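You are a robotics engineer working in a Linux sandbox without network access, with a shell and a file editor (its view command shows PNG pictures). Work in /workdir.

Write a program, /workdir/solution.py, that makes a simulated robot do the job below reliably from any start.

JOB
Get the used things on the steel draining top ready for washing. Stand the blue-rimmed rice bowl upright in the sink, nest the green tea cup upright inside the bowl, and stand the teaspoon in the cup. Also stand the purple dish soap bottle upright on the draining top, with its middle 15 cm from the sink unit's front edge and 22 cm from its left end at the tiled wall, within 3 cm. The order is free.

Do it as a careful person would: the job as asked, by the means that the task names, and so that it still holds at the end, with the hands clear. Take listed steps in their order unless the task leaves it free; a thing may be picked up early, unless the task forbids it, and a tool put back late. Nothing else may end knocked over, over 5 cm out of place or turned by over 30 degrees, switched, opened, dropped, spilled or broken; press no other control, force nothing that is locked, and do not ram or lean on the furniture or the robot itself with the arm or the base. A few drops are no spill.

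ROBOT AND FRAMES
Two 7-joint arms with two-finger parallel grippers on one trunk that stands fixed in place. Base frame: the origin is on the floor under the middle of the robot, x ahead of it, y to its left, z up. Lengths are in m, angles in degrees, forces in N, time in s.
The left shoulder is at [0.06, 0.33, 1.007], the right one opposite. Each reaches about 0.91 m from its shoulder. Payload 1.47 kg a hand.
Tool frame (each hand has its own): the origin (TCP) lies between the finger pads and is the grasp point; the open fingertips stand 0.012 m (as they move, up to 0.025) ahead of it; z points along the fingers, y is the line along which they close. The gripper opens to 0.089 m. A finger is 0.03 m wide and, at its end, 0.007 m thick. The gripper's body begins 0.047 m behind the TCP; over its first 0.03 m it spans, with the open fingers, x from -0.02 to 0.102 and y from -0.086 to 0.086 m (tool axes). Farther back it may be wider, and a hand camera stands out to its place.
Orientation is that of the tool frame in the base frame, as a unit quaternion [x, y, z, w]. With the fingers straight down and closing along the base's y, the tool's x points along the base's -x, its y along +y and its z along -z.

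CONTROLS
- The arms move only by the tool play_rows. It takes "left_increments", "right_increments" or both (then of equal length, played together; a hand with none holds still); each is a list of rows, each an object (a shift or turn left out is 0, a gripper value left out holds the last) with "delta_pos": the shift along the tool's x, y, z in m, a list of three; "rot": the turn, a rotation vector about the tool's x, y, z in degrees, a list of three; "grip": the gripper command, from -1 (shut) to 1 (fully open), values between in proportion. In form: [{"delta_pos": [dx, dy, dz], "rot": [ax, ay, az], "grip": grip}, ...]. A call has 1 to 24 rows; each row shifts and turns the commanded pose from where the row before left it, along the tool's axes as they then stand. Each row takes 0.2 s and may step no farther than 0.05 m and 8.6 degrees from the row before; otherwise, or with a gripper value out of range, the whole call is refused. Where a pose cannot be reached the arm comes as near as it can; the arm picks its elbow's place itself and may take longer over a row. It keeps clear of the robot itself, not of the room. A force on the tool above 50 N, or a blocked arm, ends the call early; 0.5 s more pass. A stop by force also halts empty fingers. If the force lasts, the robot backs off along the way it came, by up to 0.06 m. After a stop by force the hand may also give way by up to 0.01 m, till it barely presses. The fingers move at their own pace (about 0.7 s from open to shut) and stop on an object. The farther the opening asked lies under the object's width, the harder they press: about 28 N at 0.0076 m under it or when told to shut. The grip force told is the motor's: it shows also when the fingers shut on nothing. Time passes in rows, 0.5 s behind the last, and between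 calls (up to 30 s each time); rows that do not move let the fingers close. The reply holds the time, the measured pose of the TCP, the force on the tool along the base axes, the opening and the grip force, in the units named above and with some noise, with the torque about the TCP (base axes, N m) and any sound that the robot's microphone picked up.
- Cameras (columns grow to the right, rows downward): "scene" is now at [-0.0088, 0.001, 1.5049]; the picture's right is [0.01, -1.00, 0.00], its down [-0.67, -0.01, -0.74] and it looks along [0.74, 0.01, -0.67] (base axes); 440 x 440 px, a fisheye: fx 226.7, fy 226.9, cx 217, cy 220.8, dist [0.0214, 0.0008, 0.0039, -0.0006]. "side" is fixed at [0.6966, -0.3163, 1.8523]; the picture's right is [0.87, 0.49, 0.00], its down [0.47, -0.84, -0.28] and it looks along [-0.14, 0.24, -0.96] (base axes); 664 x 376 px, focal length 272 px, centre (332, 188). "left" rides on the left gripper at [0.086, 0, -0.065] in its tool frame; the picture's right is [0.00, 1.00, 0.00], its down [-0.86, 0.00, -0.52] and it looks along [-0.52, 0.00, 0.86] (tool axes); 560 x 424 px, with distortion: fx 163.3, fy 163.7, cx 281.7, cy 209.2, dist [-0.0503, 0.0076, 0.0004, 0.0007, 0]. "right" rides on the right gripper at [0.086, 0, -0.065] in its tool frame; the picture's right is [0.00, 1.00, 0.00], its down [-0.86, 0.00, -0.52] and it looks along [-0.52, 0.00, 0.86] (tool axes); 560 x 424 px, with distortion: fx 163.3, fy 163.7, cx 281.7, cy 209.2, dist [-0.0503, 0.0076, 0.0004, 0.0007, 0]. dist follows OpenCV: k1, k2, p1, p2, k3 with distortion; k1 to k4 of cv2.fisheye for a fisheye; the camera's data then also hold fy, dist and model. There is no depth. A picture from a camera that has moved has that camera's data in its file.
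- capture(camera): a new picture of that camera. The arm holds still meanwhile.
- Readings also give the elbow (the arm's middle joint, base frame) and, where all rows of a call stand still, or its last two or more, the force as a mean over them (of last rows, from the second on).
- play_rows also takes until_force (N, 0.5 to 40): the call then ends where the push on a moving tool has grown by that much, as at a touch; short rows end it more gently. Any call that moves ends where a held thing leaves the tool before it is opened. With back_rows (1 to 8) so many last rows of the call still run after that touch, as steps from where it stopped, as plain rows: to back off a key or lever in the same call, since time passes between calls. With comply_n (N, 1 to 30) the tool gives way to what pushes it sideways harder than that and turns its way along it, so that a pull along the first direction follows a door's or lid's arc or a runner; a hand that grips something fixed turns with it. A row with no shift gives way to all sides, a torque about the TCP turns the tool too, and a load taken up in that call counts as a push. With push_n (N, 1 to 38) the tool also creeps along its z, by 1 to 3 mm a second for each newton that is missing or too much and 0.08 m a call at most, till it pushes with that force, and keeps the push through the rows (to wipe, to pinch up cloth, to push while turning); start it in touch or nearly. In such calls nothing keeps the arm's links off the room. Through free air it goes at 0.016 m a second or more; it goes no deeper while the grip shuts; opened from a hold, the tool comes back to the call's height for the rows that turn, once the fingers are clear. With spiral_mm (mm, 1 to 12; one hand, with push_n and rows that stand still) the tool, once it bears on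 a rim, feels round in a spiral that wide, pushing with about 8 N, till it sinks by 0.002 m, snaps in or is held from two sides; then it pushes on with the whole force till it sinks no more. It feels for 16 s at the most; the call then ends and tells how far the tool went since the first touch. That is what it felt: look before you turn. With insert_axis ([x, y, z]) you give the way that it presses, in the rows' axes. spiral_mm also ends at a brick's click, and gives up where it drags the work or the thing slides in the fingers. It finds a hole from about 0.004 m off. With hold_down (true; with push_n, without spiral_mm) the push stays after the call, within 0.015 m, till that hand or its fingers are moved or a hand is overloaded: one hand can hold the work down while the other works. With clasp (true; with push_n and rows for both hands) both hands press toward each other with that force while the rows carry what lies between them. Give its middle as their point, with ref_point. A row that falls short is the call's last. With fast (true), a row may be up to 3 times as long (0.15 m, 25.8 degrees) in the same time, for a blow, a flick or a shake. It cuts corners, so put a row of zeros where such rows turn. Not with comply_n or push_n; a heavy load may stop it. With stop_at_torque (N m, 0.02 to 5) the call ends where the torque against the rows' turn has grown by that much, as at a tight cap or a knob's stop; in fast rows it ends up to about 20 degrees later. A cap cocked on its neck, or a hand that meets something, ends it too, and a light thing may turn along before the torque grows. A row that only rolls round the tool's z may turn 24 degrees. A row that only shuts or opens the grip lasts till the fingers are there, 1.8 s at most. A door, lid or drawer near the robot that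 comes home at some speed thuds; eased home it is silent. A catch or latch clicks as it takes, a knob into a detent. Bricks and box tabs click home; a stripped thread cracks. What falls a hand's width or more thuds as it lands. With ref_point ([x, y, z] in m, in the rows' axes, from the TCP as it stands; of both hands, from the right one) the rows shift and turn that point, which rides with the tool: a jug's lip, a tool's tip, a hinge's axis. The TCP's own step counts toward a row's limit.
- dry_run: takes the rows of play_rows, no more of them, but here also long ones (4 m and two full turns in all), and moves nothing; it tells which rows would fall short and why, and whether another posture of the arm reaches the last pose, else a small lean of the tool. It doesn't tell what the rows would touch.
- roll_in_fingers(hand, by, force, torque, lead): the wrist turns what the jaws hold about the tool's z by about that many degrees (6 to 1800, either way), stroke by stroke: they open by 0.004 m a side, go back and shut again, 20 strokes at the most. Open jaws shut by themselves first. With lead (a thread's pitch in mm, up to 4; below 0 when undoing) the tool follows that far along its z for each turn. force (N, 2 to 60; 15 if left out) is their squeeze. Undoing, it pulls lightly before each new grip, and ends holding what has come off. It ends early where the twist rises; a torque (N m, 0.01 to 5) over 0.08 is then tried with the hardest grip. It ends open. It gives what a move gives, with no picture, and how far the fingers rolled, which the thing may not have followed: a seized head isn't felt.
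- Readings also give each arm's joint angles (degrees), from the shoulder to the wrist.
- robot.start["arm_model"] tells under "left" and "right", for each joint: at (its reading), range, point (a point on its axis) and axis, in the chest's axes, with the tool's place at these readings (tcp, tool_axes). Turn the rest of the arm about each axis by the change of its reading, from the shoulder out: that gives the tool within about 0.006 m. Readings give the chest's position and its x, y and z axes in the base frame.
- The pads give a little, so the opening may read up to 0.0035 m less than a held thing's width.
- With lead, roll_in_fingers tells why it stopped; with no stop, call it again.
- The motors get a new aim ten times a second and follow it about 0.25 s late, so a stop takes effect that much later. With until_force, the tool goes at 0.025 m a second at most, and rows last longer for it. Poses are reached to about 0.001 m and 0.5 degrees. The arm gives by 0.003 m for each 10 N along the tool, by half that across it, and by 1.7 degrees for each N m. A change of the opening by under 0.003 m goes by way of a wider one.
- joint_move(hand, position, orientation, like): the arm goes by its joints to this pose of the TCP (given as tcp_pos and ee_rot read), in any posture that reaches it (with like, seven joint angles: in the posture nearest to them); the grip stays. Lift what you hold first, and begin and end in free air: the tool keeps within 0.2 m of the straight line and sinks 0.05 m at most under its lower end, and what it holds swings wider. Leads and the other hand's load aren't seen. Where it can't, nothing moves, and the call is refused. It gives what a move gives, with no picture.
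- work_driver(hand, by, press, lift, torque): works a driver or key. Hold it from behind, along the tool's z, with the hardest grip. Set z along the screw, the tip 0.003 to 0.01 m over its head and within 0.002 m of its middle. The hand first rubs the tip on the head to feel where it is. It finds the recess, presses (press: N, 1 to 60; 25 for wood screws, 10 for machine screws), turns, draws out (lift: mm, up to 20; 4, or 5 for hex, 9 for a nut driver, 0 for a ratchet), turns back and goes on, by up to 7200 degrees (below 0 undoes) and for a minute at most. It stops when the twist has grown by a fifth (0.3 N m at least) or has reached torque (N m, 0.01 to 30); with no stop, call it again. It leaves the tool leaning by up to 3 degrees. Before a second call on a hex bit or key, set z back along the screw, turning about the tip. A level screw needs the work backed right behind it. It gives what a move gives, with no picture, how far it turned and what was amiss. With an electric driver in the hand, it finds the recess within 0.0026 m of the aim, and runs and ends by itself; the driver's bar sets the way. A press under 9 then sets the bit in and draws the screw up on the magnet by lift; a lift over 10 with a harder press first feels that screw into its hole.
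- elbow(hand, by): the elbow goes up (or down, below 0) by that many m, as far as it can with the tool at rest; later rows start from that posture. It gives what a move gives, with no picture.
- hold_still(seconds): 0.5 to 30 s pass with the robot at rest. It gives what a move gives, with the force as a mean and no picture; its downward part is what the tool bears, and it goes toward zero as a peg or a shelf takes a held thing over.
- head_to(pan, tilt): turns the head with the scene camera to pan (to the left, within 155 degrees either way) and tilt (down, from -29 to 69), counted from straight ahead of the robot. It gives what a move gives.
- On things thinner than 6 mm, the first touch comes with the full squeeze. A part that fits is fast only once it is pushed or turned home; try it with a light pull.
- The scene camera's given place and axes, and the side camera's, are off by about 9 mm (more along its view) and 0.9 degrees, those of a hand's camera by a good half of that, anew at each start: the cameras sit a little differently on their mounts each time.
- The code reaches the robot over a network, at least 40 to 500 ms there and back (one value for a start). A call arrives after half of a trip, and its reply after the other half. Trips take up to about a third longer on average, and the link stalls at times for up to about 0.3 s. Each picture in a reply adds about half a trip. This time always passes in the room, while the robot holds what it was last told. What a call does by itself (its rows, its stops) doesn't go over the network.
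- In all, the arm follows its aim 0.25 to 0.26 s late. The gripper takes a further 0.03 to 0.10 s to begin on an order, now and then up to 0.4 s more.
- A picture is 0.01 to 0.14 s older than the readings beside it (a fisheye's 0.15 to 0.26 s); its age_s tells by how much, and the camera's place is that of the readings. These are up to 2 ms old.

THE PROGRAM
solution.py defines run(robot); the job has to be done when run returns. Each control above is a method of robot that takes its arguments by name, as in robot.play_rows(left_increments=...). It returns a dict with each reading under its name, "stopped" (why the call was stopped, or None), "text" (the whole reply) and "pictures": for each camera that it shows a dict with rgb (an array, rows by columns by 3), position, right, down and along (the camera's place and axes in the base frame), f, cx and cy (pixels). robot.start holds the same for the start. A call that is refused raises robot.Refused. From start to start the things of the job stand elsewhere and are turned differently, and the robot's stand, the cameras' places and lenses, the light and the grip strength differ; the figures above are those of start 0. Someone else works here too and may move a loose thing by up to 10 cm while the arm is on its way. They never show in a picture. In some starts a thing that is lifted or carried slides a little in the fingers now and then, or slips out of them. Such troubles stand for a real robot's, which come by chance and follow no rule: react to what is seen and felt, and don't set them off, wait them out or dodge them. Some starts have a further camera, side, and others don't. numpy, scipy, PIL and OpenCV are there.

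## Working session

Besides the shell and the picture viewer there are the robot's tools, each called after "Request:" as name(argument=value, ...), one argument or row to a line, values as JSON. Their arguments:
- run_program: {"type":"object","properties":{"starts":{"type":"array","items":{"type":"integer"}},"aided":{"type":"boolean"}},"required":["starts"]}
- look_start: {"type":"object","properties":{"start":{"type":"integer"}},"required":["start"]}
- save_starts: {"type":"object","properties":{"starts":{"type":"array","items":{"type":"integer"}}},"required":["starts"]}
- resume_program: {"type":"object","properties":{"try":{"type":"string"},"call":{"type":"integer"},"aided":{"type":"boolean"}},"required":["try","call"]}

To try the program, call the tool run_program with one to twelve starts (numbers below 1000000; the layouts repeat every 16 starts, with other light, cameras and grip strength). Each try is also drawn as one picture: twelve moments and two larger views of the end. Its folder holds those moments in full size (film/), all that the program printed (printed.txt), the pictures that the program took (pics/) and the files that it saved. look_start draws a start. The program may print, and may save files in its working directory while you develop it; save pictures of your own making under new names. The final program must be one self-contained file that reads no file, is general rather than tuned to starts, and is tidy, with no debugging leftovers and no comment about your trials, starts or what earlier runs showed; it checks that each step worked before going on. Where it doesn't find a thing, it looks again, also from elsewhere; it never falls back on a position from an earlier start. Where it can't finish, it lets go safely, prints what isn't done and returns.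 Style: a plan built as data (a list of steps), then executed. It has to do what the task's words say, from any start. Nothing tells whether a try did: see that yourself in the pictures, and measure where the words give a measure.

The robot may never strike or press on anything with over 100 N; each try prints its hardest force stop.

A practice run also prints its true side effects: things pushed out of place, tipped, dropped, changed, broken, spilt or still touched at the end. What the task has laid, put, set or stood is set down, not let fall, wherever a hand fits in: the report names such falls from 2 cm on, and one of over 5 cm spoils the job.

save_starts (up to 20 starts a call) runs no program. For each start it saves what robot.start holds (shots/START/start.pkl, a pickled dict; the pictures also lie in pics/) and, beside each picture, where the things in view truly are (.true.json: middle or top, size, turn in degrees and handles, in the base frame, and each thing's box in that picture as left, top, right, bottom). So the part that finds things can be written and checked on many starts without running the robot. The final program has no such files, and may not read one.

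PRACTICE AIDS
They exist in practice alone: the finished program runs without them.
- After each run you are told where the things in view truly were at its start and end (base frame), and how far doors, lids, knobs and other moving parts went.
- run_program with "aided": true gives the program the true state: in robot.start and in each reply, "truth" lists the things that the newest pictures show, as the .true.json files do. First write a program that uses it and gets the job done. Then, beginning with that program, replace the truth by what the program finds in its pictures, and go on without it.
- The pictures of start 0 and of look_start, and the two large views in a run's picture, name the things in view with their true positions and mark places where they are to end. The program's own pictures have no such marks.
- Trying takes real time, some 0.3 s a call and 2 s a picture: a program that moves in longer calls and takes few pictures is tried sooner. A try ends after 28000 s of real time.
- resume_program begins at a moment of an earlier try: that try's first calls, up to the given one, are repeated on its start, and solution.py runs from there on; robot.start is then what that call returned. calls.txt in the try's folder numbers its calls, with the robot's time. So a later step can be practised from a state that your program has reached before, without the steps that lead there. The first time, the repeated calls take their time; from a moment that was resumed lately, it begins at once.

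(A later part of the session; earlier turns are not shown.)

```bash
cd /workdir && ls && wc -l src/*.py && cat show.sh && ./show.sh 12_42 | head -150
```

```text
__pycache__
cal6.pkl
caps.txt
carve.py
carve2.py
dev.py
exp
hullview.py
kin.py
mk.sh
pics
runs
shots
show.sh
solution.py
src
src_v8
src_v9
start0
tools.py
  148 src/10_geometry.py
   57 src/20_room.py
   96 src/25_things.py
  126 src/30_arm.py
  108 src/40_view.py
  291 src/45_finding.py
  272 src/50_motion.py
  231 src/60_world.py
  289 src/70_handling.py
  212 src/80_plan.py
 1830 total
#!/bin/sh
# short log of a run: show.sh N [pattern]
cat /workdir/runs/$(printf %03d ${1%_*})_start${1#*_}/dbg.txt | grep -E "${2:-TROUBLE|=====|hold|touch|!!|stopped|plan_pick|REFUSED|Error|END|unit}" | grep -v "changed by as much" | cut -c1-${3:-170}
[  0    0.0] unit [0.3452, -0.0022, 0.0] h0 t0 yaw -0.60 0.47 0.5s
[ 13   24.9] unit [0.3452, -0.0012, 0.0] h0 t0 yaw -0.20 0.44 0.5s
[ 16   36.0] plan_pick left bowl 5.4s ('grip 0.00 all 1.83 w 0.005', '[0.4923, 0.3263, 0.8573] h32 t156', [3.0, 12.0, 9.0, 110.0, -19.0, 77.0, 53.0])
[ 28   62.2] hold bowl 0.98 open 0.0083 in grip [1.4, 2.1, 1.4] [-4.7, -2.9, 0.2]
[ 35   81.5] hold bowl 1.00 open 0.0083 in grip [0.2, 1.9, 0.9] [-4.5, -2.8, -0.6]
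[ 39   90.1] hold bowl 1.00 open 0.0083 in grip [-0.0, 2.4, 0.3] [-4.3, -2.6, -0.3]
[ 41   95.0]    touch True 0.0005
[ 46  102.3] ===== stand the bowl in the sink True
[ 49  107.5] plan_pick left cup 5.3s ('grip 0.00 all 1.10 w 0.064', '[0.3986, 0.1729, 0.87] h-34 t180', [-2.0, -19.0, 25.0, 139.0, 9.0, 59.0, -17.0])
[ 61  132.9] hold cup 0.92 open 0.0629 in grip [0.8, -0.6, 0.7] [0.3, -0.2, -0.1]
[ 67  145.1] hold cup 0.97 open 0.0629 in grip [3.1, -1.9, 2.4] [-0.4, -1.2, -0.6]
[ 71  153.5] hold cup 0.98 open 0.0629 in grip [1.7, -1.1, 1.2] [0.5, -0.7, 1.5]
[ 73  158.7]    touch True -0.0002
[ 78  165.5] ===== nest the cup in the bowl True
[ 82  172.6] plan_pick left spoon 0.9s None
[ 82  172.6] plan_pick left spoon 4.5s ('grip 0.75 all 2.83 w 0.008', '[0.6365, 0.4123, 0.8285] h-87 t160', [11.0, 26.0, -11.0, 96.0, -17.0, 60.0, -78.0])
[ 94  201.5] hold spoon 0.88 open 0.0092 in grip [-0.9, 0.0, -0.2] [-0.0, -2.0, 0.0]
[ 94  201.5] set_down TROUBLE NoRoute no clear way to carry the spoon
[ 97  205.9] hold spoon 0.87 open 0.0092 in grip [-0.5, 0.0, 0.2] [0.0, -1.5, 0.0]
[103  225.8] hold spoon 0.72 open 0.0092 in grip [-1.0, -0.8, -1.2] [-0.6, -1.5, -0.3]
[107  232.9] hold spoon 0.79 open 0.0092 in grip [-1.0, -0.0, -1.2] [-0.3, -1.5, -0.9]
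[109  238.5]    touch True 0.002
[114  246.0] plan_pick left spoon 4.5s ('grip 0.08 all 1.77 w 0.008', '[0.5574, 0.2184, 0.8285] h90 t160', [6.0, 19.0, 19.0, 105.0, -26.0, 67.0, 127.0])
[125  270.1] hold spoon 0.92 open 0.0092 in grip [0.3, 0.0, 0.6] [0.0, 0.0, -0.0]
[131  284.5] hold spoon 0.89 open 0.0092 in grip [-1.2, -1.0, 0.6] [-0.3, -2.5, 0.9]
[135  293.8] hold spoon 0.31 open 0.0092 in grip [-1.2, -1.0, 0.6] [-0.3, -2.5, 0.9]
[137  299.9]    touch True -0.0027
[145  317.5] ===== stand the spoon in the cup True
[151  331.5] plan_pick right bottle 3.2s ('grip 0.27 all 2.95 w 0.058', '[0.7501, -0.4565, 0.9375] h-74 t120', [9.0, 38.0, 2.0, 79.0, -66.0, 74.0, 112.0])
[163  355.9] hold bottle 0.58 open 0.0586 in grip [0.9, -0.9, -0.2] [4.0, 3.7, 1.4]
[170  374.3] hold bottle 0.55 open 0.0586 in grip [2.6, -2.1, -7.4] [4.5, 3.6, 0.9]
[174  380.6] hold bottle 0.60 open 0.0586 in grip [1.0, -1.7, -4.1] [4.5, 5.5, 1.8]
[176  385.5]    touch True 0.0094
[183  398.3] plan_pick left bottle 6.1s ('grip 0.10 all 1.37 w 0.040', '[0.4948, 0.2464, 0.9351] h-65 t135', [4.0, 34.0, 38.0, 78.0, -40.0, 116.0, -26.0])
[196  428.9] hold bottle 1.00 open 0.0402 in grip [10.4, -0.4, -16.1] [-0.0, 0.2, -1.0]
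[201  436.2] hold bottle 0.96 open 0.0402 in grip [7.7, -0.5, -19.5] [-0.3, -3.1, -1.6]
[203  441.8] set_down TROUBLE Trouble the bottle met something above its place
[206  444.6] hold bottle 0.99 open 0.0402 in grip [9.2, -0.6, -16.8] [-0.1, -0.9, -1.8]
[211  452.1] hold bottle 0.96 open 0.0402 in grip [7.2, -0.2, -18.8] [-0.2, -3.6, -0.7]
[213  457.8] set_down TROUBLE Trouble the bottle met something above its place
[216  460.8] hold bottle 0.99 open 0.0402 in grip [9.7, -0.1, -17.0] [-0.5, -0.8, -1.5]
[221  468.6] hold bottle 0.97 open 0.0402 in grip [7.5, -0.6, -18.6] [-0.0, -3.1, -1.4]
[223  474.1] set_down TROUBLE Trouble the bottle met something above its place
[226  477.0] hold bottle 0.97 open 0.0402 in grip [9.0, -0.2, -17.0] [-0.1, -1.4, -0.7]
[231  484.7] hold bottle 0.95 open 0.0402 in grip [7.9, -0.1, -17.1] [-0.3, -2.7, -0.6]
[233  489.8] set_down TROUBLE Trouble the bottle met something above its place
[236  492.7] hold bottle 0.97 open 0.0402 in grip [10.0, -0.1, -17.3] [-0.2, -1.1, -0.6]
[241  501.2] hold bottle 1.00 open 0.0402 in grip [8.5, -0.2, -17.5] [-0.2, -2.2, -0.6]
[243  506.4] set_down TROUBLE Trouble the bottle met something above its place
[246  509.1] hold bottle 1.00 open 0.0402 in grip [9.8, -0.3, -18.0] [-0.1, -1.2, -0.6]
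[251  516.3] hold bottle 0.99 open 0.0402 in grip [7.9, -0.1, -18.5] [-0.2, -2.9, -0.5]
[253  521.6] set_down TROUBLE Trouble the bottle met something above its place
[256  524.4] hold bottle 0.95 open 0.0402 in grip [8.4, -0.3, -16.7] [-0.0, -1.9, -0.5]
[261  532.4] hold bottle 1.00 open 0.0402 in grip [8.4, -0.1, -18.1] [-0.2, -2.5, -0.4]
[263  537.7] set_down TROUBLE Trouble the bottle met something above its place
[266  540.6] hold bottle 0.97 open 0.0402 in grip [9.9, -0.4, -16.9] [-0.1, -0.8, -0.8]
[271  548.9] hold bottle 0.99 open 0.0402 in grip [7.7, -0.1, -19.7] [-0.2, -3.4, -0.2]
[273  554.2] set_down TROUBLE Trouble the bottle met something above its place
[276  557.0] hold bottle 0.97 open 0.0402 in grip [9.8, 0.9, -16.9] [-0.3, -1.0, 1.9]
[281  564.7] hold bottle 0.99 open 0.0402 in grip [8.9, 0.7, -19.2] [-0.1, -2.7, 2.2]
[283  570.2] set_down TROUBLE Trouble the bottle met something above its place
[286  573.4] hold bottle 0.99 open 0.0402 in grip [11.0, 0.5, -16.8] [-0.1, -0.1, 1.3]
[291  581.0] hold bottle 0.99 open 0.0402 in grip [8.2, 0.1, -19.4] [0.3, -3.3, 1.1]
[293  586.6] set_down TROUBLE Trouble the bottle met something above its place
[293  586.6] ===== stand the soap on the draining top False
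[296  589.4] hold bottle 0.96 open 0.0402 in grip [10.6, 0.2, -16.6] [0.0, -0.4, 0.9]
[301  596.9] hold bottle 0.97 open 0.0402 in grip [8.7, 0.7, -16.6] [-0.4, -2.2, 1.2]
[303  602.3] set_down TROUBLE Trouble the bottle met something above its place
[306  605.2] hold bottle 0.97 open 0.0402 in grip [9.1, 0.8, -16.2] [-0.6, -1.5, 0.7]
[311  612.3] hold bottle 0.99 open 0.0402 in grip [7.2, 0.7, -18.5] [-0.6, -3.7, 0.8]
[313  617.8] set_down TROUBLE Trouble the bottle met something above its place
[316  620.6] hold bottle 0.95 open 0.0402 in grip [6.9, 0.7, -18.4] [-0.5, -3.5, 0.9]
[321  628.2] hold bottle 1.00 open 0.0402 in grip [6.0, 0.9, -17.4] [-0.4, -4.0, 2.0]
[323  633.6] set_down TROUBLE Trouble the bottle met something above its place
[326  636.4] hold bottle 1.00 open 0.0402 in grip [6.3, 0.5, -19.0] [-0.6, -3.9, 0.3]
[331  643.2] hold bottle 0.97 open 0.0402 in grip [5.6, 0.8, -17.9] [-0.7, -4.4, 0.3]
[333  648.5] set_down TROUBLE Trouble the bottle met something above its place
[336  651.3] hold bottle 0.99 open 0.0402 in grip [6.9, 0.4, -17.1] [-0.5, -2.9, 0.1]
[341  658.5] hold bottle 0.93 open 0.0402 in grip [7.6, 0.7, -16.3] [-0.4, -2.7, 1.0]
[343  663.8] set_down TROUBLE Trouble the bottle met something above its place
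[346  666.7] hold bottle 0.95 open 0.0402 in grip [7.4, 0.6, -15.0] [-0.5, -2.3, 1.1]
[351  673.7] hold bottle 0.95 open 0.0402 in grip [6.4, 0.3, -17.3] [-0.3, -3.7, 0.6]
[353  679.2] set_down TROUBLE Trouble the bottle met something above its place
[356  682.0] hold bottle 0.98 open 0.0402 in grip [6.7, -0.2, -17.8] [-0.4, -3.5, -1.0]
[361  688.5] hold bottle 0.93 open 0.0402 in grip [6.4, -0.1, -18.2] [-0.5, -4.0, -1.4]
[363  693.8] set_down TROUBLE Trouble the bottle met something above its place
[366  696.8] hold bottle 0.95 open 0.0402 in grip [6.7, -0.0, -16.7] [-0.7, -3.2, -1.4]
[371  704.0] hold bottle 0.97 open 0.0402 in grip [5.2, 1.1, -18.2] [-0.7, -4.9, 1.7]
[373  709.9] set_down TROUBLE Trouble the bottle met something above its place
[376  712.6] hold bottle 0.97 open 0.0402 in grip [6.6, 1.1, -18.5] [-0.4, -3.7, 2.6]
[381  719.5] hold bottle 1.00 open 0.0402 in grip [7.3, 1.6, -18.9] [-0.6, -3.8, 2.7]
[383  724.6] set_down TROUBLE Trouble the bottle met something above its place
[386  727.6] hold bottle 1.00 open 0.0402 in grip [6.8, 1.5, -18.3] [-0.4, -3.9, 3.5]
[391  734.3] hold bottle 0.95 open 0.0402 in grip [5.6, 1.5, -18.4] [-0.3, -5.0, 3.6]
[393  739.5] set_down TROUBLE Trouble the bottle met something above its place
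[396  742.2] hold bottle 0.99 open 0.0402 in grip [7.5, 1.7, -18.4] [-0.7, -3.4, 3.5]
[401  749.2] hold bottle 0.97 open 0.0402 in grip [5.9, 1.5, -18.4] [-0.4, -4.7, 3.5]
[403  754.9] set_down TROUBLE Trouble the bottle met something above its place
[406  757.7] hold bottle 0.97 open 0.0402 in grip [7.8, 1.5, -17.9] [-0.5, -2.8, 3.0]
[411  764.5] hold bottle 1.00 open 0.0402 in grip [7.9, 1.5, -17.7] [-0.3, -2.9, 3.3]
[413  769.8] set_down TROUBLE Trouble the bottle met something above its place
[415  775.1] END
```

```bash
cd /workdir && cat src/70_handling.py
```

```text
# ---------------------------------------------------------------- ways to hold each thing

class Grip:
    """The tool's pose in the thing's frame, the fingers' width before and in the hold, and a cost.

    Where the height matters most, the fingertips find it by touch.
    """

    def __init__(self, tool, open_width, width, cost, by_touch=False):
        self.tool, self.in_hand = tool, inverse(tool)
        self.open, self.width, self.cost, self.by_touch = open_width, width, cost, by_touch

    def holds(self, opening):
        return max(0.4 * self.width - 0.001, self.width - 0.011) < opening < self.width + 0.012


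def bowl_grips():
    """One finger inside and one outside the rim, along the sloping wall."""
    on_wall = shift([0, BOWL_RIM[0] - 0.002, BOWL_RIM[1]]) @ turn(AHEAD, -24)
    return [Grip(turn(UP, round_by) @ on_wall @ tool_attitude(side, lean) @ shift(0.003 * UP), 0.04, 0.005, abs(lean) / 60)
            for round_by, side, lean in combinations(range(0, 360, 15), (0, 180), (-20, 0, 20)).T]


def cup_grips():
    """Across the outside, near the rim."""
    return [Grip(shift((0.07 - 0.00012 * abs(lean)) * UP) @ tool_attitude(heading, lean), OPEN, 0.064, abs(lean) / 100)
            for heading, lean in combinations(range(0, 360, 15), (-45, -20, 0, 20, 45, 60)).T]


def bottle_grips():
    """Across the body or, where no finger fits beside that, across the short cap."""
    body = [Grip(shift(height * UP) @ tool_attitude(heading, side * lean) @ shift(-back * UP), width + 0.02, width,
                 abs(lean - 60) / 150 + 8 * (0.128 - height) + 30 * (back - 0.01))
            for heading, side, lean, height, back in combinations(
                range(0, 360, 90), (-1, 1), range(45, 135, 15), (0.128, 0.1, 0.075, 0.05), (0.01, 0.019)).T
            for width in [2 * BOTTLE_HALF[int(heading % 180 == 0)]]]
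    cap = [Grip(shift(0.153 * UP) @ tool_attitude(heading, lean) @ shift([0.015 * np.sign(lean), 0, -0.021]),
                0.044, 2 * CAP_RADIUS, 2 + abs(abs(lean) - 60) / 150)
           for heading, lean in combinations(range(0, 360, 15), (-60, 30, 45, 60, 75)).T]
    return body + cap


def spoon_grips():
    """Across the handle, the fingertips on the ground; leant toward the scoop it can be stood up."""
    width = 0.024
    return [Grip(shift(along * AHEAD) @ tool_attitude(heading, lean) @ inverse(lowest_tip(width, lean)), width, 0.008,
                 abs(lean - 25) / 60 + 10 * (along + 0.035) + heading / 250, by_touch=True)
            for heading, lean, along in combinations((0, 180), (-20, 0, 12, 20, 30, 45), (-0.035, -0.02)).T]


def presses(thing):
    """Shut fingertips on top of a lying thing, best with an edge across it."""
    ends, grips = carry(thing.pose, thing.ends), []
    for share in (0.25, 0.45, 0.65):
        above = ends[0] + share * (ends[1] - ends[0]) + 0.05 * UP
        spot = inverse(thing.pose) @ shift(above - thing.distance(above) * UP)
        for heading, lean, roll in combinations(range(0, 360, 20), (0, 20, 40), (-30, 0, 30)).T:
            tool = spot @ tool_attitude(heading, lean, roll) @ inverse(lowest_tip(0, lean, roll))
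            grips.append(Grip(tool, 0, 0, (lean + abs(roll)) / 100 + 0.5 * bool(lean and roll), by_touch=True))
    return grips


def lowest_tip(width, lean, roll=0):
    """The shift from the TCP to the lowest point of the fingertips."""
    return shift([-0.015 * np.sign(lean), (width / 2 + 0.007) * np.sign(roll), fingertip_reach(width)])


GRIPS = {"bowl": bowl_grips, "cup": cup_grips, "bottle": bottle_grips, "spoon": spoon_grips}

# ---------------------------------------------------------------- taking a thing from here to there

STANDOFF = 0.07                         # from where the fingers go straight in
FIRST_LIFT, LIFT = 0.012, 0.02          # to try the hold, and then to carry
OVER_PLACE, LAST_LOOK = 0.09, 0.015     # heights from which a place is looked at
OVERSHOOT, EARLY = 0.008, 0.01           # how far below and above a place its touch may come
MOST_SLIDE = 0.006                      # in the fingers, before a thing is gripped anew

# Poses in which a thing may be set down, what each costs, and what it may touch there.
Places = namedtuple("Places", "poses costs touching")
Route = namedtuple("Route", "stops down cost")
Pick = namedtuple("Pick", "grip posture cost")


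def at_height(thing, tools, in_hand, height):
    """The tool poses moved up or down till the thing's lowest point is at that height."""
    return shift((height - thing.lowest(tools @ in_hand))[..., None] * UP) @ tools


def plan_route(arm, joints, thing, in_hand, grip, places):
    """The best way to carry the thing, held in this posture, to one of the places; None if there is none."""
    world = arm.world
    lifting, holding = Bearing(grip.width, NO_LOAD, thing, [SURFACE]), Bearing(grip.width, thing.carried(in_hand), thing)
    setting, leaving = holding._replace(touching=places.touching), Bearing(grip.open, NO_LOAD, thing, places.touching)
    here, downs = arm.model.forward(joints[None])[0], places.poses @ inverse(in_hand)
    costs = places.costs + apart(here, downs)[1] / 400
    roomy = cheapest(costs, np.minimum(arm.hand_slack(downs, setting), arm.hand_slack(downs, leaving)) > 0, 60)
    reachable = Rehearsal.starting_at(arm, downs[roomy], costs[roomy], setting, joints).index
    usable = list(dict.fromkeys(roomy[reachable]))[:12]
    if not usable:
        return None
    low = thing.lowest(here @ in_hand)
    heights = [low + LIFT, low + OVER_PLACE] + [TOP + LIFT, TOP + OVER_PLACE] * int(low < TOP - OVER_PLACE)
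    twists = (0, -80, 80) if apart(here, downs[usable])[1].max() > 120 else (0,)
    choice, height, detour, twist = combinations(usable, heights, (0, 1), twists)
    downs, costs = downs[choice.astype(int)], costs[choice.astype(int)] + 4 * (height - low) + 0.1 * detour
    middle = world.on_unit(carry(here @ in_hand, thing.middle))
    off_walls = np.clip(middle, (0, RIGHT_END + 0.06, 0), (0.43, LEFT_END - 0.08, 2)) - middle
    raised = np.broadcast_to(shift(LIFT * UP) @ here, downs.shape)
    lifted = at_height(thing, shift(world.unit[:3, :3] @ off_walls) @ here, in_hand, height)
    over = at_height(thing, downs, in_hand, np.maximum(height, thing.lowest(downs @ in_hand) + LIFT))
    via = blend(lifted, over, 0.3)
    via[twist != 0, :3, :3] = (turn(UP, twist) @ lifted)[twist != 0, :3, :3]
    forward = np.minimum(0.17 - world.on_unit(via[:, :3, 3])[:, 0], 0) * detour
    via = at_height(thing, shift(forward[:, None] * world.unit[:3, 0]) @ via, in_hand, height)
    rehearsal = Rehearsal.going_on(arm, joints, costs + np.abs(twist) / 400)
    rehearsal.leg(raised, lifting).leg(lifted, lifting).leg(via, holding).leg(over, holding)
    rehearsal.leg(downs, setting).leg(downs @ shift(-STANDOFF * UP), leaving)
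    routes = (Route([raised[k], lifted[k], via[k], over[k]], downs[k], cost + awkwardness(end))
              for k, _, end, cost in rehearsal)
    return min(routes, key=lambda route: route.cost, default=None)


def approaches(arm, thing, grips, most):
    """A rehearsal of the fingers coming to the thing, for the best of these grips; they are equally wide open."""
    tools = thing.pose @ np.array([grip.tool for grip in grips])
    costs = np.array([grip.cost for grip in grips]) + arm.world.random.uniform(0, 0.05, len(grips))
    bearing = Bearing(grips[0].open, touching=[SURFACE, thing.name])
    slack = np.where(tools[:, 2, 2] < 0, arm.hand_slack(tools, bearing), -1)
    usable = cheapest(costs + np.exp(-np.maximum(slack, 0) / 0.008), slack > 0, most)
    rehearsal = Rehearsal.starting_at(arm, tools[usable] @ shift(-STANDOFF * UP), costs[usable], Bearing(bearing.width))
    rehearsal.index = usable[rehearsal.index]
    return rehearsal.leg(tools, bearing)


def plan_pick(arm, thing, places):
    """The best way to grip the thing so that it can be taken to the places; None if there is none."""
    every_grip, options = GRIPS[thing.name](), []
    for width in {grip.open for grip in every_grip}:
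        grips = [grip for grip in every_grip if grip.open == width]
        options += [(grips[option.index], option) for option in approaches(arm, thing, grips, 90)]
    picks, tried = [], []
    for grip, (_, start, end, cost) in sorted(options, key=lambda pair: pair[1].cost):
        if len(picks) < 4 and len(tried) < 30 and not any(
                grip is other and np.abs(end - joints).max() < 0.6 for other, joints in tried):
            tried.append((grip, end))
            route = plan_route(arm, end, thing, grip.in_hand, grip, places)
            if route:
                picks.append(Pick(grip, start, cost + route.cost))
    return min(picks, key=lambda pick: pick.cost, default=None)


def roomier_shifts(world, thing):
    """Level shifts that leave a lying thing on its ground with more room above it, the best first."""
    heading, length = combinations(range(0, 360, 30), (0.04, 0.07, 0.1))
    shifts = shift((turn(UP, heading)[:, :3, 0] * length[:, None]))
    ends = carry(np.concatenate([[np.eye(4)], shifts]) @ thing.pose, thing.ends)
    above = ends[:, :, None] + np.outer((0.1, 0.2, 0.3), UP)
    room = np.minimum(world.slack(above, 0, 0, Bearing(0, carried=thing)), 0.1).mean((1, 2))
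    below = world.on_unit(ends[1:]) * [1, 1, 0] + (thing.lowest(thing.pose) - 0.03) * UP
    borne = (surface_distance(below) < -0.02) & (np.linalg.norm((below - DRAIN)[..., :2], axis=-1) > DRAIN_RADIUS)
    clear = np.min([world.room_for(thing, blend(np.eye(4), shifts, share) @ thing.pose) for share in (0.4, 0.7, 1)], 0)
    return shifts[cheapest(0.03 * length - room[1:], borne.all(1) & (clear > 0) & (room[1:] > room[0] + 0.003), 12)]


def spots_on_top(world, thing):
    """Places on the draining top to set a thing down, upright or as it lay, and take it anew; best pointing left."""
    rests = np.array([np.eye(4)] + [rest for rest in [thing.rest_near(thing.pose)] if tilt_of(rest) > 0])
    rests[:, :2, 3] -= carry(rests, thing.middle[None])[:, 0, :2]
    x, y, yaw, lying = combinations((0.09, 0.15, 0.21), (0.25, 0.31, 0.38), range(0, 360, 30), range(len(rests)))
    costs = 4 * np.hypot(x - 0.17, y - 0.28) + 1.5 * (1 - np.sin(np.radians(yaw))) + lying
    spots = world.unit @ shift(np.column_stack([x, y, 0 * x + TOP])) @ turn(UP, yaw)
    return Places(spots @ rests[lying.astype(int)], costs, [SURFACE])


def reach_for(arm, thing, grip, posture):
    """Bring the fingers to the thing, looking again on the way; tells whether they got there."""
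    arm.set_width(grip.open)
    arm.travel(posture)
    look_before_taking(arm, thing)
    target = thing.pose @ grip.tool
    bearing = Bearing(grip.open, touching=[SURFACE, thing.name])
    Rehearsal.going_on(arm, arm.joints, np.zeros(1)).leg(target[None], bearing).best(f"the {thing.name}")
    arm.follow(target @ shift(-STANDOFF * UP), pace=CAREFUL)
    if grip.by_touch:
        arm.feel(shift(0.004 * UP) @ target)
        return arm.feel(shift(-0.005 * UP) @ target, step=0.001) and apart(arm.tool, target)[0] < 0.006
    arm.feel(target)
    return apart(arm.tool, target)[0] < 0.004 and arm.world.bears_out(arm.world.picture(arm), thing)


def pick_up(arm, thing, pick):
    """Bring the open fingers round the thing and shut them."""
    grip = pick.grip
    if not (reach_for(arm, thing, grip, pick.posture) and grip.holds(arm.set_width(grip.width + 0.004, 0))):
        let_go(arm, thing, grip.open)
        raise Trouble(f"the fingers did not get hold of the {thing.name}")
    arm.held, arm.grip = thing, grip
    arm.in_hand = grip.in_hand if grip.by_touch else inverse(arm.tool) @ thing.pose


def draw_out(arm, thing):
    """Press on a lying thing and draw it to where it has more room; tells whether there was a way to."""
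    grips = presses(thing)
    pressing, tools = approaches(arm, thing, grips, 60), thing.pose @ np.array([grip.tool for grip in grips])
    for move in roomier_shifts(arm.world, thing):
        for way in copy.copy(pressing).leg(move @ tools, Bearing(0, NO_LOAD, thing, [SURFACE])):
            if reach_for(arm, thing, grips[way.index], way.start):
                start = arm.tool
                arm.trace([blend(arm.aim, move @ arm.aim, share) for share in np.linspace(0, 1, 20)], push_n=5)
                arm.aim, thing.pose = arm.tool, shift(difference(start, arm.tool)[0] * [1, 1, 0]) @ thing.pose
            let_go(arm, thing, 0)
            return True
    return False


def look_before_taking(arm, thing):
    """Make sure, with the hand just before it, that the thing is still about where the grip was planned."""
    world, before, view = arm.world, thing.pose, arm.world.picture(arm)
    if not (world.study(view, thing) or world.bears_out(view, thing)):
        raise Moved(f"the {thing.name} is not to be seen where it was")
    if thing is not world.spoon:
        alike = thing.pose @ turn(UP, np.arange(0, 360, 180 if thing is world.bottle else 1))
        thing.pose = alike[np.argmin(apart(alike, before)[1])]
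    distance, angle = apart(before, thing.pose)
    if distance > 0.012 or angle > 15:
        raise Moved(f"the {thing.name} is not where it was")


def let_go(arm, thing, width):
    """Open the fingers and draw them back from the thing."""
    if arm.held:
        thing.pose = arm.tool @ arm.in_hand
    thing.doubt, arm.held = np.inf, None
    arm.set_width(min(arm.reading("opening") + 0.008, width), width)
    back = -arm.aim[:3, 2]
    ways = np.array([far * way for far in (STANDOFF, STANDOFF / 2) for way in (back, unit(back + UP), UP)])
    bearing = Bearing(width, NO_LOAD, thing, [SURFACE, *arm.world.things])
    for way in Rehearsal.going_on(arm, arm.joints, 2.0 * np.arange(len(ways))).leg(shift(ways) @ arm.aim, bearing):
        arm.follow(shift(ways[way.index]) @ arm.aim, pace=CAREFUL)
        break


def try_hold(arm):
    """Lift the held thing a little and look at it; if it has slid in the fingers, put it back."""
    thing, before = arm.held, arm.in_hand
    arm.follow(shift(FIRST_LIFT * UP) @ arm.aim, pace=SLOW)
    arm.world.check_hold(arm)
    sunk = (arm.tool - arm.tool @ arm.in_hand @ inverse(before))[2, 3]
    if sunk > MOST_SLIDE and arm.feel(shift(-FIRST_LIFT * UP) @ arm.aim, force=2.5, step=0.002):
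        let_go(arm, thing, arm.grip.open)
        raise Trouble(f"the {thing.name} has slid in the fingers")


def set_down(arm, places_now):
    """Carry what the hand holds to one of its places, lower it till it touches, and let it go."""
    world, thing = arm.world, arm.held
    try_hold(arm)
    route = plan_route(arm, arm.joints, thing, arm.in_hand, arm.grip, places_now())
    if route is None:
        raise NoRoute(f"no clear way to carry the {thing.name}")
    arm.follow(*route.stops, pace=CAREFUL)
    down = route.down
    if arm.aim[2, 3] > down[2, 3] + OVER_PLACE + 0.01:
        arm.follow(shift(OVER_PLACE * UP) @ down, pace=CAREFUL)
    down = line_up(arm, places_now, down)
    if arm.aim[2, 3] > down[2, 3] + LAST_LOOK + 0.01:
        if arm.feel(shift(LAST_LOOK * UP) @ down):
            raise Trouble(f"the {thing.name} met something above its place")
        down = line_up(arm, places_now, down)
    touched = arm.feel(shift(-OVERSHOOT * UP) @ down, force=2.5, step=0.002)
    dbg("   touch", touched, round(arm.tool[2, 3] - down[2, 3], 4))
    if touched and arm.tool[2, 3] > down[2, 3] + EARLY:
        raise Trouble(f"the {thing.name} met something above its place")
    let_go(arm, thing, arm.grip.open)


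def line_up(arm, places_now, planned):
    """Look at the held thing and its place and bring it right above that; tells the tool's pose down there."""
    arm.world.check_hold(arm)
    downs = places_now().poses @ inverse(arm.in_hand)
    distance, angle = apart(planned, downs)
    nearest = np.argmin(distance + angle / 500)
    if distance[nearest] > 0.025 or angle[nearest] > 20:
        raise Moved(f"the {arm.held.name} is not above its place")
    down = downs[nearest]
    arm.follow(shift(max(arm.aim[2, 3] - down[2, 3], LAST_LOOK) * UP) @ down, pace=SLOW)
    return down
```

```bash
cd /workdir && cat src/80_plan.py src/50_motion.py
```

```text
# ---------------------------------------------------------------- the job

SOAP_SPOT = np.array([0.152, LEFT_END - 0.222, TOP])
SINK_SPOTS = [(0.17, -0.10), (0.17, -0.2), (0.2, -0.02), (0.2, -0.29)]
HEAD_TURNS = [(0, 45), (0, 60), (20, 45), (-20, 45)]
UNIT_SEEN = 0.22    # score of a sink unit that is really there
UPRIGHT = 10        # degrees
CRAMPED = 3.3       # cost of a pick that is better made elsewhere
MOST_TRIES = 10
ROUNDS = 2          # the last round checks that every step still holds


def in_sink(world):
    spot, yaw = combinations(range(len(SINK_SPOTS)), range(0, 360, 20))
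    spots = np.column_stack([np.array(SINK_SPOTS)[spot.astype(int)], 0 * spot + SINK_FLOOR])
    return Places(world.unit @ shift(spots) @ turn(UP, yaw), 1.5 * spot, [SURFACE])


def in_bowl(world):
    yaws = np.arange(0, 360, 20)
    return Places(shift(carry(world.bowl.pose, BOWL_FLOOR * UP)) @ turn(UP, yaws), 0.0 * yaws, ["bowl"])


def in_cup(world):
    yaw, lean = combinations(range(0, 360, 20), (-20, 0, 12, 22))
    floor = shift(carry(world.cup.pose, CUP_FLOOR * UP)) @ turn(UP, yaw) @ shift(np.outer(lean * 0.0003, AHEAD))
    return Places(floor @ turn(LEFT, 90 - lean) @ shift(-SPOON_TIP), np.abs(np.abs(lean) - 18) / 30, ["cup"])


def on_soap_spot(world):
    yaws = np.arange(0, 360, 20)
    return Places(world.unit @ shift(SOAP_SPOT) @ turn(UP, yaws), 0.0 * yaws, [SURFACE])


def bowl_stands_in_sink(world):
    return tilt_of(world.bowl.pose) < UPRIGHT and abs(world.bowl.pose[2, 3] - SINK_FLOOR) < 0.01


def cup_stands_in_bowl(world):
    return tilt_of(world.cup.pose) < UPRIGHT and apart(in_bowl(world).poses[0], world.cup.pose)[0] < 0.015


def spoon_stands_in_cup(world):
    x, y, z = carry(inverse(world.cup.pose) @ world.spoon.pose, SPOON_TIP)
    return np.hypot(x, y) < CUP_RIM[0] and z < 0.03 and tilt_of(world.spoon.pose) > 40


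def soap_stands_on_spot(world):
    miss = world.on_unit(world.bottle.pose[:3, 3]) - SOAP_SPOT
    return tilt_of(world.bottle.pose) < UPRIGHT and np.linalg.norm(miss) < 0.015


# A step: what it is for, the thing, where that may go, how to tell that it is there, and the thing that
# must be in its place first.
Step = namedtuple("Step", "aim thing places is_done after", defaults=(None,))
PLAN = [
    Step("stand the bowl in the sink", "bowl", in_sink, bowl_stands_in_sink),
    Step("nest the cup in the bowl", "cup", in_bowl, cup_stands_in_bowl, after="bowl"),
    Step("stand the spoon in the cup", "spoon", in_cup, spoon_stands_in_cup, after="cup"),
    Step("stand the soap on the draining top", "bottle", on_soap_spot, soap_stands_on_spot),
]


# ---------------------------------------------------------------- carrying the plan out

def persist(action, subject):
    """Try an action a few times; tells whether it went through."""
    for _ in range(4):
        try:
            action(subject)
            return True
        except Trouble as trouble:
            print(f"{action.__name__}: {trouble}")
    return False


def park(arm):
    """Take the hand up and back, out of the way."""
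    side = 1 if arm.name == "left" else -1
    x, y, z, heading = combinations((0.2, 0.26), (0.24, 0.3), (1.16, 1.24), range(0, 360, 30))
    spots = np.column_stack([x, side * y, z])
    if np.linalg.norm(spots - arm.tool[:3, 3], axis=1).min() > 0.02:
        arm.go_to_one_of(shift(spots) @ tool_attitude(heading, 0), 3 * (x - y - z), "the resting place")


def first_views(world):
    """Views that show the sink unit before any arm moves; the head turns till there are some."""
    pictures, head_turns = world.robot.start["pictures"], list(HEAD_TURNS)
    views = [View(pictures[arm.name], arm) for arm in world.arms.values()] + [View(pictures["scene"])]
    while True:
        world.unit, score = find_unit(views)
        if score > UNIT_SEEN:
            return views
        if not head_turns:
            raise Trouble("the sink unit is nowhere to be seen")
        pan, tilt = head_turns.pop(0)
        world.call("head_to", pan=pan, tilt=tilt)
        views = [View(world.call("capture", camera="scene")["pictures"]["scene"])]


def survey(world):
    """Find the sink unit and the things: roughly from where the cameras are, then from close by."""
    left, right = world.arms.values()
    views = first_views(world)
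    close = [world.look_at(right, carry(world.unit, (0.22, -0.25, 0.78)), WIDE_LOOK)]
    park(right)
    for spot in ((0.22, -0.03, 0.78), (0.18, 0.3, TOP)):
        close.append(world.look_at(left, carry(world.unit, spot), WIDE_LOOK))
    world.unit, _ = find_unit(close + close + views, world.unit)
    world.surveyed = True
    for view in close[::-1] + [view for view in views if view.arm]:
        world.study(view)
    world.just_seen.clear()


def arms_for(world, thing, attempt):
    """Both arms, first the one on the thing's side; they take turns to search for a thing that is lost."""
    on_right = attempt % 2 if thing.pose is None else world.on_unit(thing.centre)[1] < -0.22
    return list(world.arms.values())[::-1 if on_right else 1]


def take(world, step, thing):
    """Pick the thing up, to go to its place or to a spot where it is easier to take; tells the arm that has it.

    A thing that lies where the hand has too little room is only drawn out from there.
    """
    for arm in arms_for(world, thing, 0):
        park(world.other_arm(arm))
        pick = plan_pick(arm, thing, step.places(world)) or plan_pick(arm, thing, spots_on_top(world, thing))
        if thing.lies_flat and (pick is None or pick.cost > CRAMPED) and draw_out(arm, thing):
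            return None
        if pick:
            pick_up(arm, thing, pick)
            return arm
    raise Trouble(f"no clear way to take the {thing.name}")


def deliver(arm, step):
    """Set the held thing on its place or, where no way leads there, on the top to take it anew."""
    try:
        set_down(arm, lambda: step.places(arm.world))
    except NoRoute:
        set_down(arm, lambda: spots_on_top(arm.world, arm.held))


def holder(world):
    """The arm that holds a thing, or None. Fingers that have lost theirs are first taken away from it."""
    for arm in world.arms.values():
        thing = arm.held
        if thing and arm.grip.holds(arm.reading("opening")):
            return arm
        if thing:
            let_go(arm, thing, arm.grip.open)
            thing.pose = world.settled(thing, thing.pose)
    return None


def free_hands(world):
    """Let go safely of what is still held: on a free spot of the top, or else on what lies below it."""
    arm = holder(world)
    if arm is None:
        return
    try:
        set_down(arm, lambda: spots_on_top(world, arm.held))
    except NoRoute:
        if not arm.feel(at_height(arm.held, arm.aim, arm.in_hand, SINK_FLOOR - OVERSHOOT)):
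            raise
        let_go(arm, arm.held, arm.grip.open)


def carry_out(world, step):
    """Do one step, trying again after trouble; tells whether it is seen to be done."""
    thing = world.things[step.thing]
    for attempt in range(MOST_TRIES + 1):
        try:
            arm = holder(world)
            if arm is None:
                arm, other = arms_for(world, thing, attempt)
                if thing not in world.just_seen:
                    park(other)
                    world.find(arm, thing)
                if step.is_done(world):
                    return True
                if attempt == MOST_TRIES:
                    break
                arm = take(world, step, thing)
            if arm:
                deliver(arm, step)
        except Trouble as trouble:
            print(f"{step.aim}: {trouble}")
    return False


def work_through(world):
    """Carry out the steps that can be; tells the things that are then in their places."""
    placed = []
    for step in PLAN:
        if step.after in [None] + placed and persist(free_hands, world) and carry_out(world, step):
            placed.append(step.thing)
    return placed


def run(robot):
    world, placed = World(robot), []
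    if persist(survey, world):
        for _ in range(ROUNDS):
            placed = work_through(world)
        persist(free_hands, world)
        for arm in world.arms.values():
            persist(park, arm)
    for step in PLAN:
        print(f"{'Done' if step.thing in placed else 'Not done'}: {step.aim}")
# ---------------------------------------------------------------- moving an arm

MOST_ROWS = 24
BRISK, CAREFUL, SLOW = 0.045, 0.028, 0.012      # longest step of a row
DEGREES_PER_METRE = 180                         # how a turn counts against a step
LEVERAGE = [1, 1, 1, 1, 0.5, 0.5, 0.15]         # how far each joint moves the arm, roughly
NO_LOAD = np.zeros((0, 5))
SURFACE = "surface"

# How a move is made: the fingers' width, the spheres of their load, the thing that is out of the
# way because it is carried, and what fingers and load may touch.
Bearing = namedtuple("Bearing", "width load carried touching", defaults=(NO_LOAD, None, ()))


class Arm:
    """One arm: its readings, how clear a posture is, and its moves."""

    def __init__(self, world, name):
        self.world, self.name, self.robot = world, name, world.robot
        start = world.readings
        chest = pose(np.transpose(start["chest axes"]), start["chest position"])
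        self.model = Kinematics(start["arm_model"][name], chest, mirrored=name == "left")
        self.aim = self.tool
        self.width = OPEN
        self.held, self.in_hand, self.grip = None, None, None
        self.camera_error, self.empty_views = np.eye(4), []

    def reading(self, what):
        return self.world.readings[f"{self.name}_{what}"]

    @property
    def joints(self):
        return np.radians(self.reading("joint angles"))

    @property
    def tool(self):
        return pose(Rotation.from_quat(self.reading("ee_rot")).as_matrix(), self.reading("tcp_pos"))

    @property
    def bearing(self):
        load = self.held.carried(self.in_hand) if self.held else NO_LOAD
        return Bearing(np.clip(self.reading("opening"), 0, OPEN), load, self.held)

    def spheres(self, joints, bearing):
        return self.model.spheres(joints, np.vstack([hand_spheres(bearing.width), bearing.load]))

    def slack(self, joints, bearing):
        """Clearance beyond its margin of every sphere in every posture; the last column is the joints'."""
        centres, radii, margins = self.spheres(joints, bearing)
        slack = np.minimum(self.world.slack(centres, radii, margins, bearing),
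                           self.robot_distance(centres, radii) - SELF_MARGIN - radii)
        return np.column_stack([slack, self.model.joint_slack(joints)])

    def hand_slack(self, tools, bearing):
        """The least clearance of the hand alone at each of these poses."""
        spheres = np.vstack([self.model.flange, hand_spheres(bearing.width), bearing.load])
        return self.world.slack(carry(tools, spheres[:, :3]), spheres[:, 3], spheres[:, 4], bearing).min(-1)

    def robot_distance(self, centres, radii):
        """Distance of this arm's spheres from the trunk, the other arm and its own upper arm."""
        other = self.world.other_arm(self)
        there, sizes, _ = other.spheres(other.joints[None], other.bearing)
        squares = (centres ** 2).sum(-1)[..., None] - 2 * centres @ there[0].T + (there[0] ** 2).sum(-1)
        nearest = (np.sqrt(np.maximum(squares, 0)) - sizes).min(-1)
        for box in ROBOT_BOXES:
            nearest = np.minimum(nearest, box_distance(centres, *box))
        for cylinder in ROBOT_CYLINDERS:
            nearest = np.minimum(nearest, cylinder_distance(centres, *cylinder))
        for arm in (self, other):
            shoulder = arm.model.points[1]
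            column = cylinder_distance(centres[:, WRIST_ON], shoulder - 0.3 * UP, shoulder + 0.06 * UP, 0.09)
            nearest[:, WRIST_ON] = np.minimum(nearest[:, WRIST_ON], column)
        upper = np.linalg.norm(centres[:, WRIST_ON, None] - centres[:, None, UPPER_ARM], axis=-1)
        nearest[:, WRIST_ON] = np.minimum(nearest[:, WRIST_ON], (upper - radii[UPPER_ARM]).min(-1))
        return nearest

    def play(self, rows, **options):
        """Play rows; tells why they stopped, or None."""
        for first in range(0, len(rows), MOST_ROWS):
            increments = {f"{self.name}_increments": rows[first:first + MOST_ROWS]}
            stopped = self.world.call("play_rows", **increments, **options)["stopped"]
            if stopped:
                return stopped
        return None

    def trace(self, poses, **options):
        """Go through the poses, one a row; tells why that stopped, or None."""
        rows, before = [], self.aim
        for target in poses:
            step, before = inverse(before) @ target, target
            spin = Rotation.from_matrix(step[:3, :3]).as_rotvec(degrees=True)
            rows.append({"delta_pos": step[:3, 3].tolist(), "rot": spin.tolist()})
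        stopped = self.play(rows, **options)
        distance, angle = apart(before, self.tool)
        if stopped or distance > 0.008 or angle > 3:
            self.aim = self.tool
            return stopped or "it fell short"
        self.aim = before
        return None

    def follow(self, *targets, pace=BRISK):
        """Go straight to each target in turn, easing in and out."""
        for target in targets:
            distance, angle = apart(self.aim, target)
            if distance < 0.0003 and angle < 0.1:
                continue
            count = max(1, int(np.ceil(np.pi / 2 * max(distance, angle / DEGREES_PER_METRE) / pace)))
            calls = int(np.ceil(count / MOST_ROWS))
            shares = (1 - np.cos(np.linspace(0, np.pi, int(np.ceil(count / calls)) + 1)[1:])) / 2
            for left in range(calls, 0, -1):
                stopped = self.trace([blend(self.aim, target, share / left) for share in shares])
                if stopped:
                    raise Trouble(f"the {self.name} arm did not arrive: {stopped}")

    def feel(self, target, force=3.0, step=0.004):
        """Go slowly toward the target till something is touched; tells whether it was."""
        count = max(1, int(np.ceil(apart(self.aim, target)[0] / step)))
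        poses = [blend(self.aim, target, (k + 1) / count) for k in range(count)]
        return self.trace(poses, until_force=force) is not None

    def set_width(self, *widths):
        """Open or shut the fingers to each width in turn; tells the width that they then have."""
        self.width = widths[-1]
        if self.play([{"grip": float(np.clip(2 * width / OPEN - 1, -1, 1))} for width in widths]):
            self.aim = self.tool
        return self.reading("opening")

    def go_to_one_of(self, tools, costs, what):
        """Take the hand to the best of these poses that the arm reaches with room to spare."""
        usable = cheapest(costs, self.hand_slack(tools, self.bearing) > 0.01, 60)
        self.travel(Rehearsal.starting_at(self, tools[usable], costs[usable], self.bearing).best(what).start)

    def travel(self, goal):
        """Go by the joints to a posture, round whatever is in the way."""
        for _ in range(3):
            stretches = self.joint_path(goal)
            if all(self.joint_move(joints) for joints in stretches[:-1]):
                self.joint_move(goal)
                return
        raise Trouble(f"the {self.name} arm did not take up its posture")

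    def joint_move(self, joints, halvings=2):
        """One stretch of a joint path, in halves if it is refused; tells whether the arm ended in that posture."""
        target = self.model.forward(joints[None])[0]
        try:
            stopped = self.world.call(
                "joint_move", hand=self.name, position=target[:3, 3].tolist(), like=np.degrees(joints).tolist(),
                orientation=Rotation.from_matrix(target[:3, :3]).as_quat().tolist())["stopped"]
        except Refusal:
            if not halvings:
                raise
            return self.joint_move((self.joints + joints) / 2, halvings - 1) and self.joint_move(joints, halvings - 1)
        self.aim = self.tool if stopped else target
        if stopped:
            raise Trouble(f"the {self.name} arm did not arrive: {stopped}")
        wanted, reached = self.model.spheres(np.array([joints, self.joints]), NO_LOAD)[0]
        return np.linalg.norm(wanted - reached, axis=-1).max() < 0.03

    def joint_path(self, goal):
        """Postures that lead to the goal by clear stretches, each straight in the joints."""
        start, random, bearing = self.joints, self.world.random, self.bearing
        ends = self.slack(np.array([start, goal]), bearing) - 0.002

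        def clear(origins, targets, room):
            """Which stretches keep room, or near the path's ends as much as those have."""
            origins, targets = np.broadcast_arrays(np.atleast_2d(origins), np.atleast_2d(targets))
            alive = np.arange(len(origins))
            for shares in ([.5], [.25, .75], np.arange(1, 8, 2) / 8, np.arange(1, 32, 2) / 32):
                if len(alive):
                    share = np.reshape(shares, (-1, 1, 1))
                    joints = (origins[alive] * (1 - share) + targets[alive] * share).reshape(-1, 7)
                    away = [0.06 * np.linalg.norm((joints - end) * LEVERAGE, axis=1)[:, None] for end in (start, goal)]
                    needed = np.minimum(room, np.minimum(ends[0] + away[0], ends[1] + away[1]))
                    roomy = (self.slack(joints, bearing) >= needed)[:, :-1]
                    alive = alive[roomy.reshape(len(shares), len(alive), -1).all((0, 2))][:40]
            return alive

        for room, spread in [(0.02, 0.25), (0.015, 0.4), (0.008, 0.5)] + [(0.0, 0.35), (0.0, 0.7)] * 3:
            if len(clear(start, goal, room)):
                return in_stretches([start, goal])
            share, roll, stray = random.uniform(0, 1, (3, 400, 1))
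            share = np.hstack([share] * 6 + [roll])
            vias = start * (1 - share) + goal * share + spread * np.sqrt(stray) * random.normal(size=(400, 7))
            slack = self.slack(vias, bearing)
            vias = vias[(slack[:, :-1].min(1) > room) & (slack[:, -1] > 0)]
            vias = vias[np.argsort(np.linalg.norm(vias - start, axis=1) + np.linalg.norm(vias - goal, axis=1))]
            first, second = np.meshgrid(clear(start, vias, room), clear(vias, goal, room))
            paths = np.stack(np.broadcast_arrays(start, vias[first.ravel()], vias[second.ravel()], goal), 1)
            lengths = np.linalg.norm(np.diff(paths, axis=1), axis=-1)
            paths = paths[np.argsort(lengths.sum(1) + 0.5 * (lengths[:, 1] > 0))[:150]]
            for path in paths[clear(paths[:, 1], paths[:, 2], room)]:
                return in_stretches(path)
        raise Trouble(f"no clear way for the {self.name} arm")


def in_stretches(path):
    """The postures of a joint path, cut short enough for the tool to stay near its straight lines."""
    return [start + (end - start) * (k + 1) / count
            for start, end in zip(path, path[1:])
            for count in [int(np.ceil(np.abs(end - start).max() / np.radians(110)))]
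            for k in range(count)]


def cheapest(costs, allowed, most):
    """Indices of the allowed candidates that cost least."""
    indices = np.flatnonzero(allowed)
    return indices[np.argsort(costs[indices], kind="stable")][:most]


Candidate = namedtuple("Candidate", "index start end cost")


class Rehearsal:
    """Many candidate ways of doing a move, followed in thought and thinned out leg by leg."""

    def __init__(self, arm, index, joints, costs):
        self.arm, self.index, self.start, self.joints, self.cost = arm, index, joints, joints, costs

    @classmethod
    def going_on(cls, arm, joints, costs):
        """Candidates that all begin in one posture."""
        return cls(arm, np.arange(len(costs)), np.tile(joints, (len(costs), 1)), costs)

    @classmethod
    def starting_at(cls, arm, tools, costs, bearing, near=None):
        """Candidates that begin at these poses in any posture, best near to the present one or another."""
        if not len(tools):
            return cls.going_on(arm, arm.joints, costs)
        index, joints = arm.model.postures(tools, max(10, 300 // len(tools)), arm.world.random)
        effort = awkwardness(joints) + 0.06 * np.linalg.norm(joints - (arm.joints if near is None else near), axis=1)
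        rehearsal = cls(arm, index, joints, costs[index] + effort)
        return rehearsal.judge(arm.slack(joints, bearing).min(1) - 0.004) if len(index) else rehearsal

    def judge(self, slack):
        """Charge for little clearance and keep the best candidates that have some."""
        self.cost = self.cost + np.exp(-np.maximum(slack, 0) / 0.008)
        return self.keep(cheapest(self.cost, slack > 0, 200))

    def keep(self, chosen):
        self.index, self.start, self.joints, self.cost = (
            part[chosen] for part in (self.index, self.start, self.joints, self.cost))
        return self

    def leg(self, targets, bearing):
        """Follow each candidate in a straight line to its target."""
        if not len(self.index):
            return self
        model = self.arm.model
        origins, targets = model.forward(self.joints), targets[self.index]
        distance, angle = apart(origins, targets)
        count = int(np.ceil(max(distance.max() / 0.025, angle.max() / 9, 1)))
        least = np.full(len(targets), np.inf)
        for k in range(count):
            before, between = self.joints, blend(origins, targets, (k + 1) / count)
            self.joints = model.approach(model.approach(before, between), between)
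            smooth = model.reaches(self.joints, between) & (np.abs(self.joints - before).max(1) < 0.4)
            least = np.minimum(least, self.arm.slack(self.joints, bearing).min(1))
            alive = smooth & (least > 0)
            origins, targets, least = origins[alive], targets[alive], least[alive]
            if not len(self.keep(alive).index):
                break
        return self.judge(least)

    def __iter__(self):
        return (Candidate(*parts) for parts in zip(self.index, self.start, self.joints, self.cost))

    def best(self, what):
        for candidate in self:
            return candidate
        raise Trouble(f"no clear way to {what}")
```

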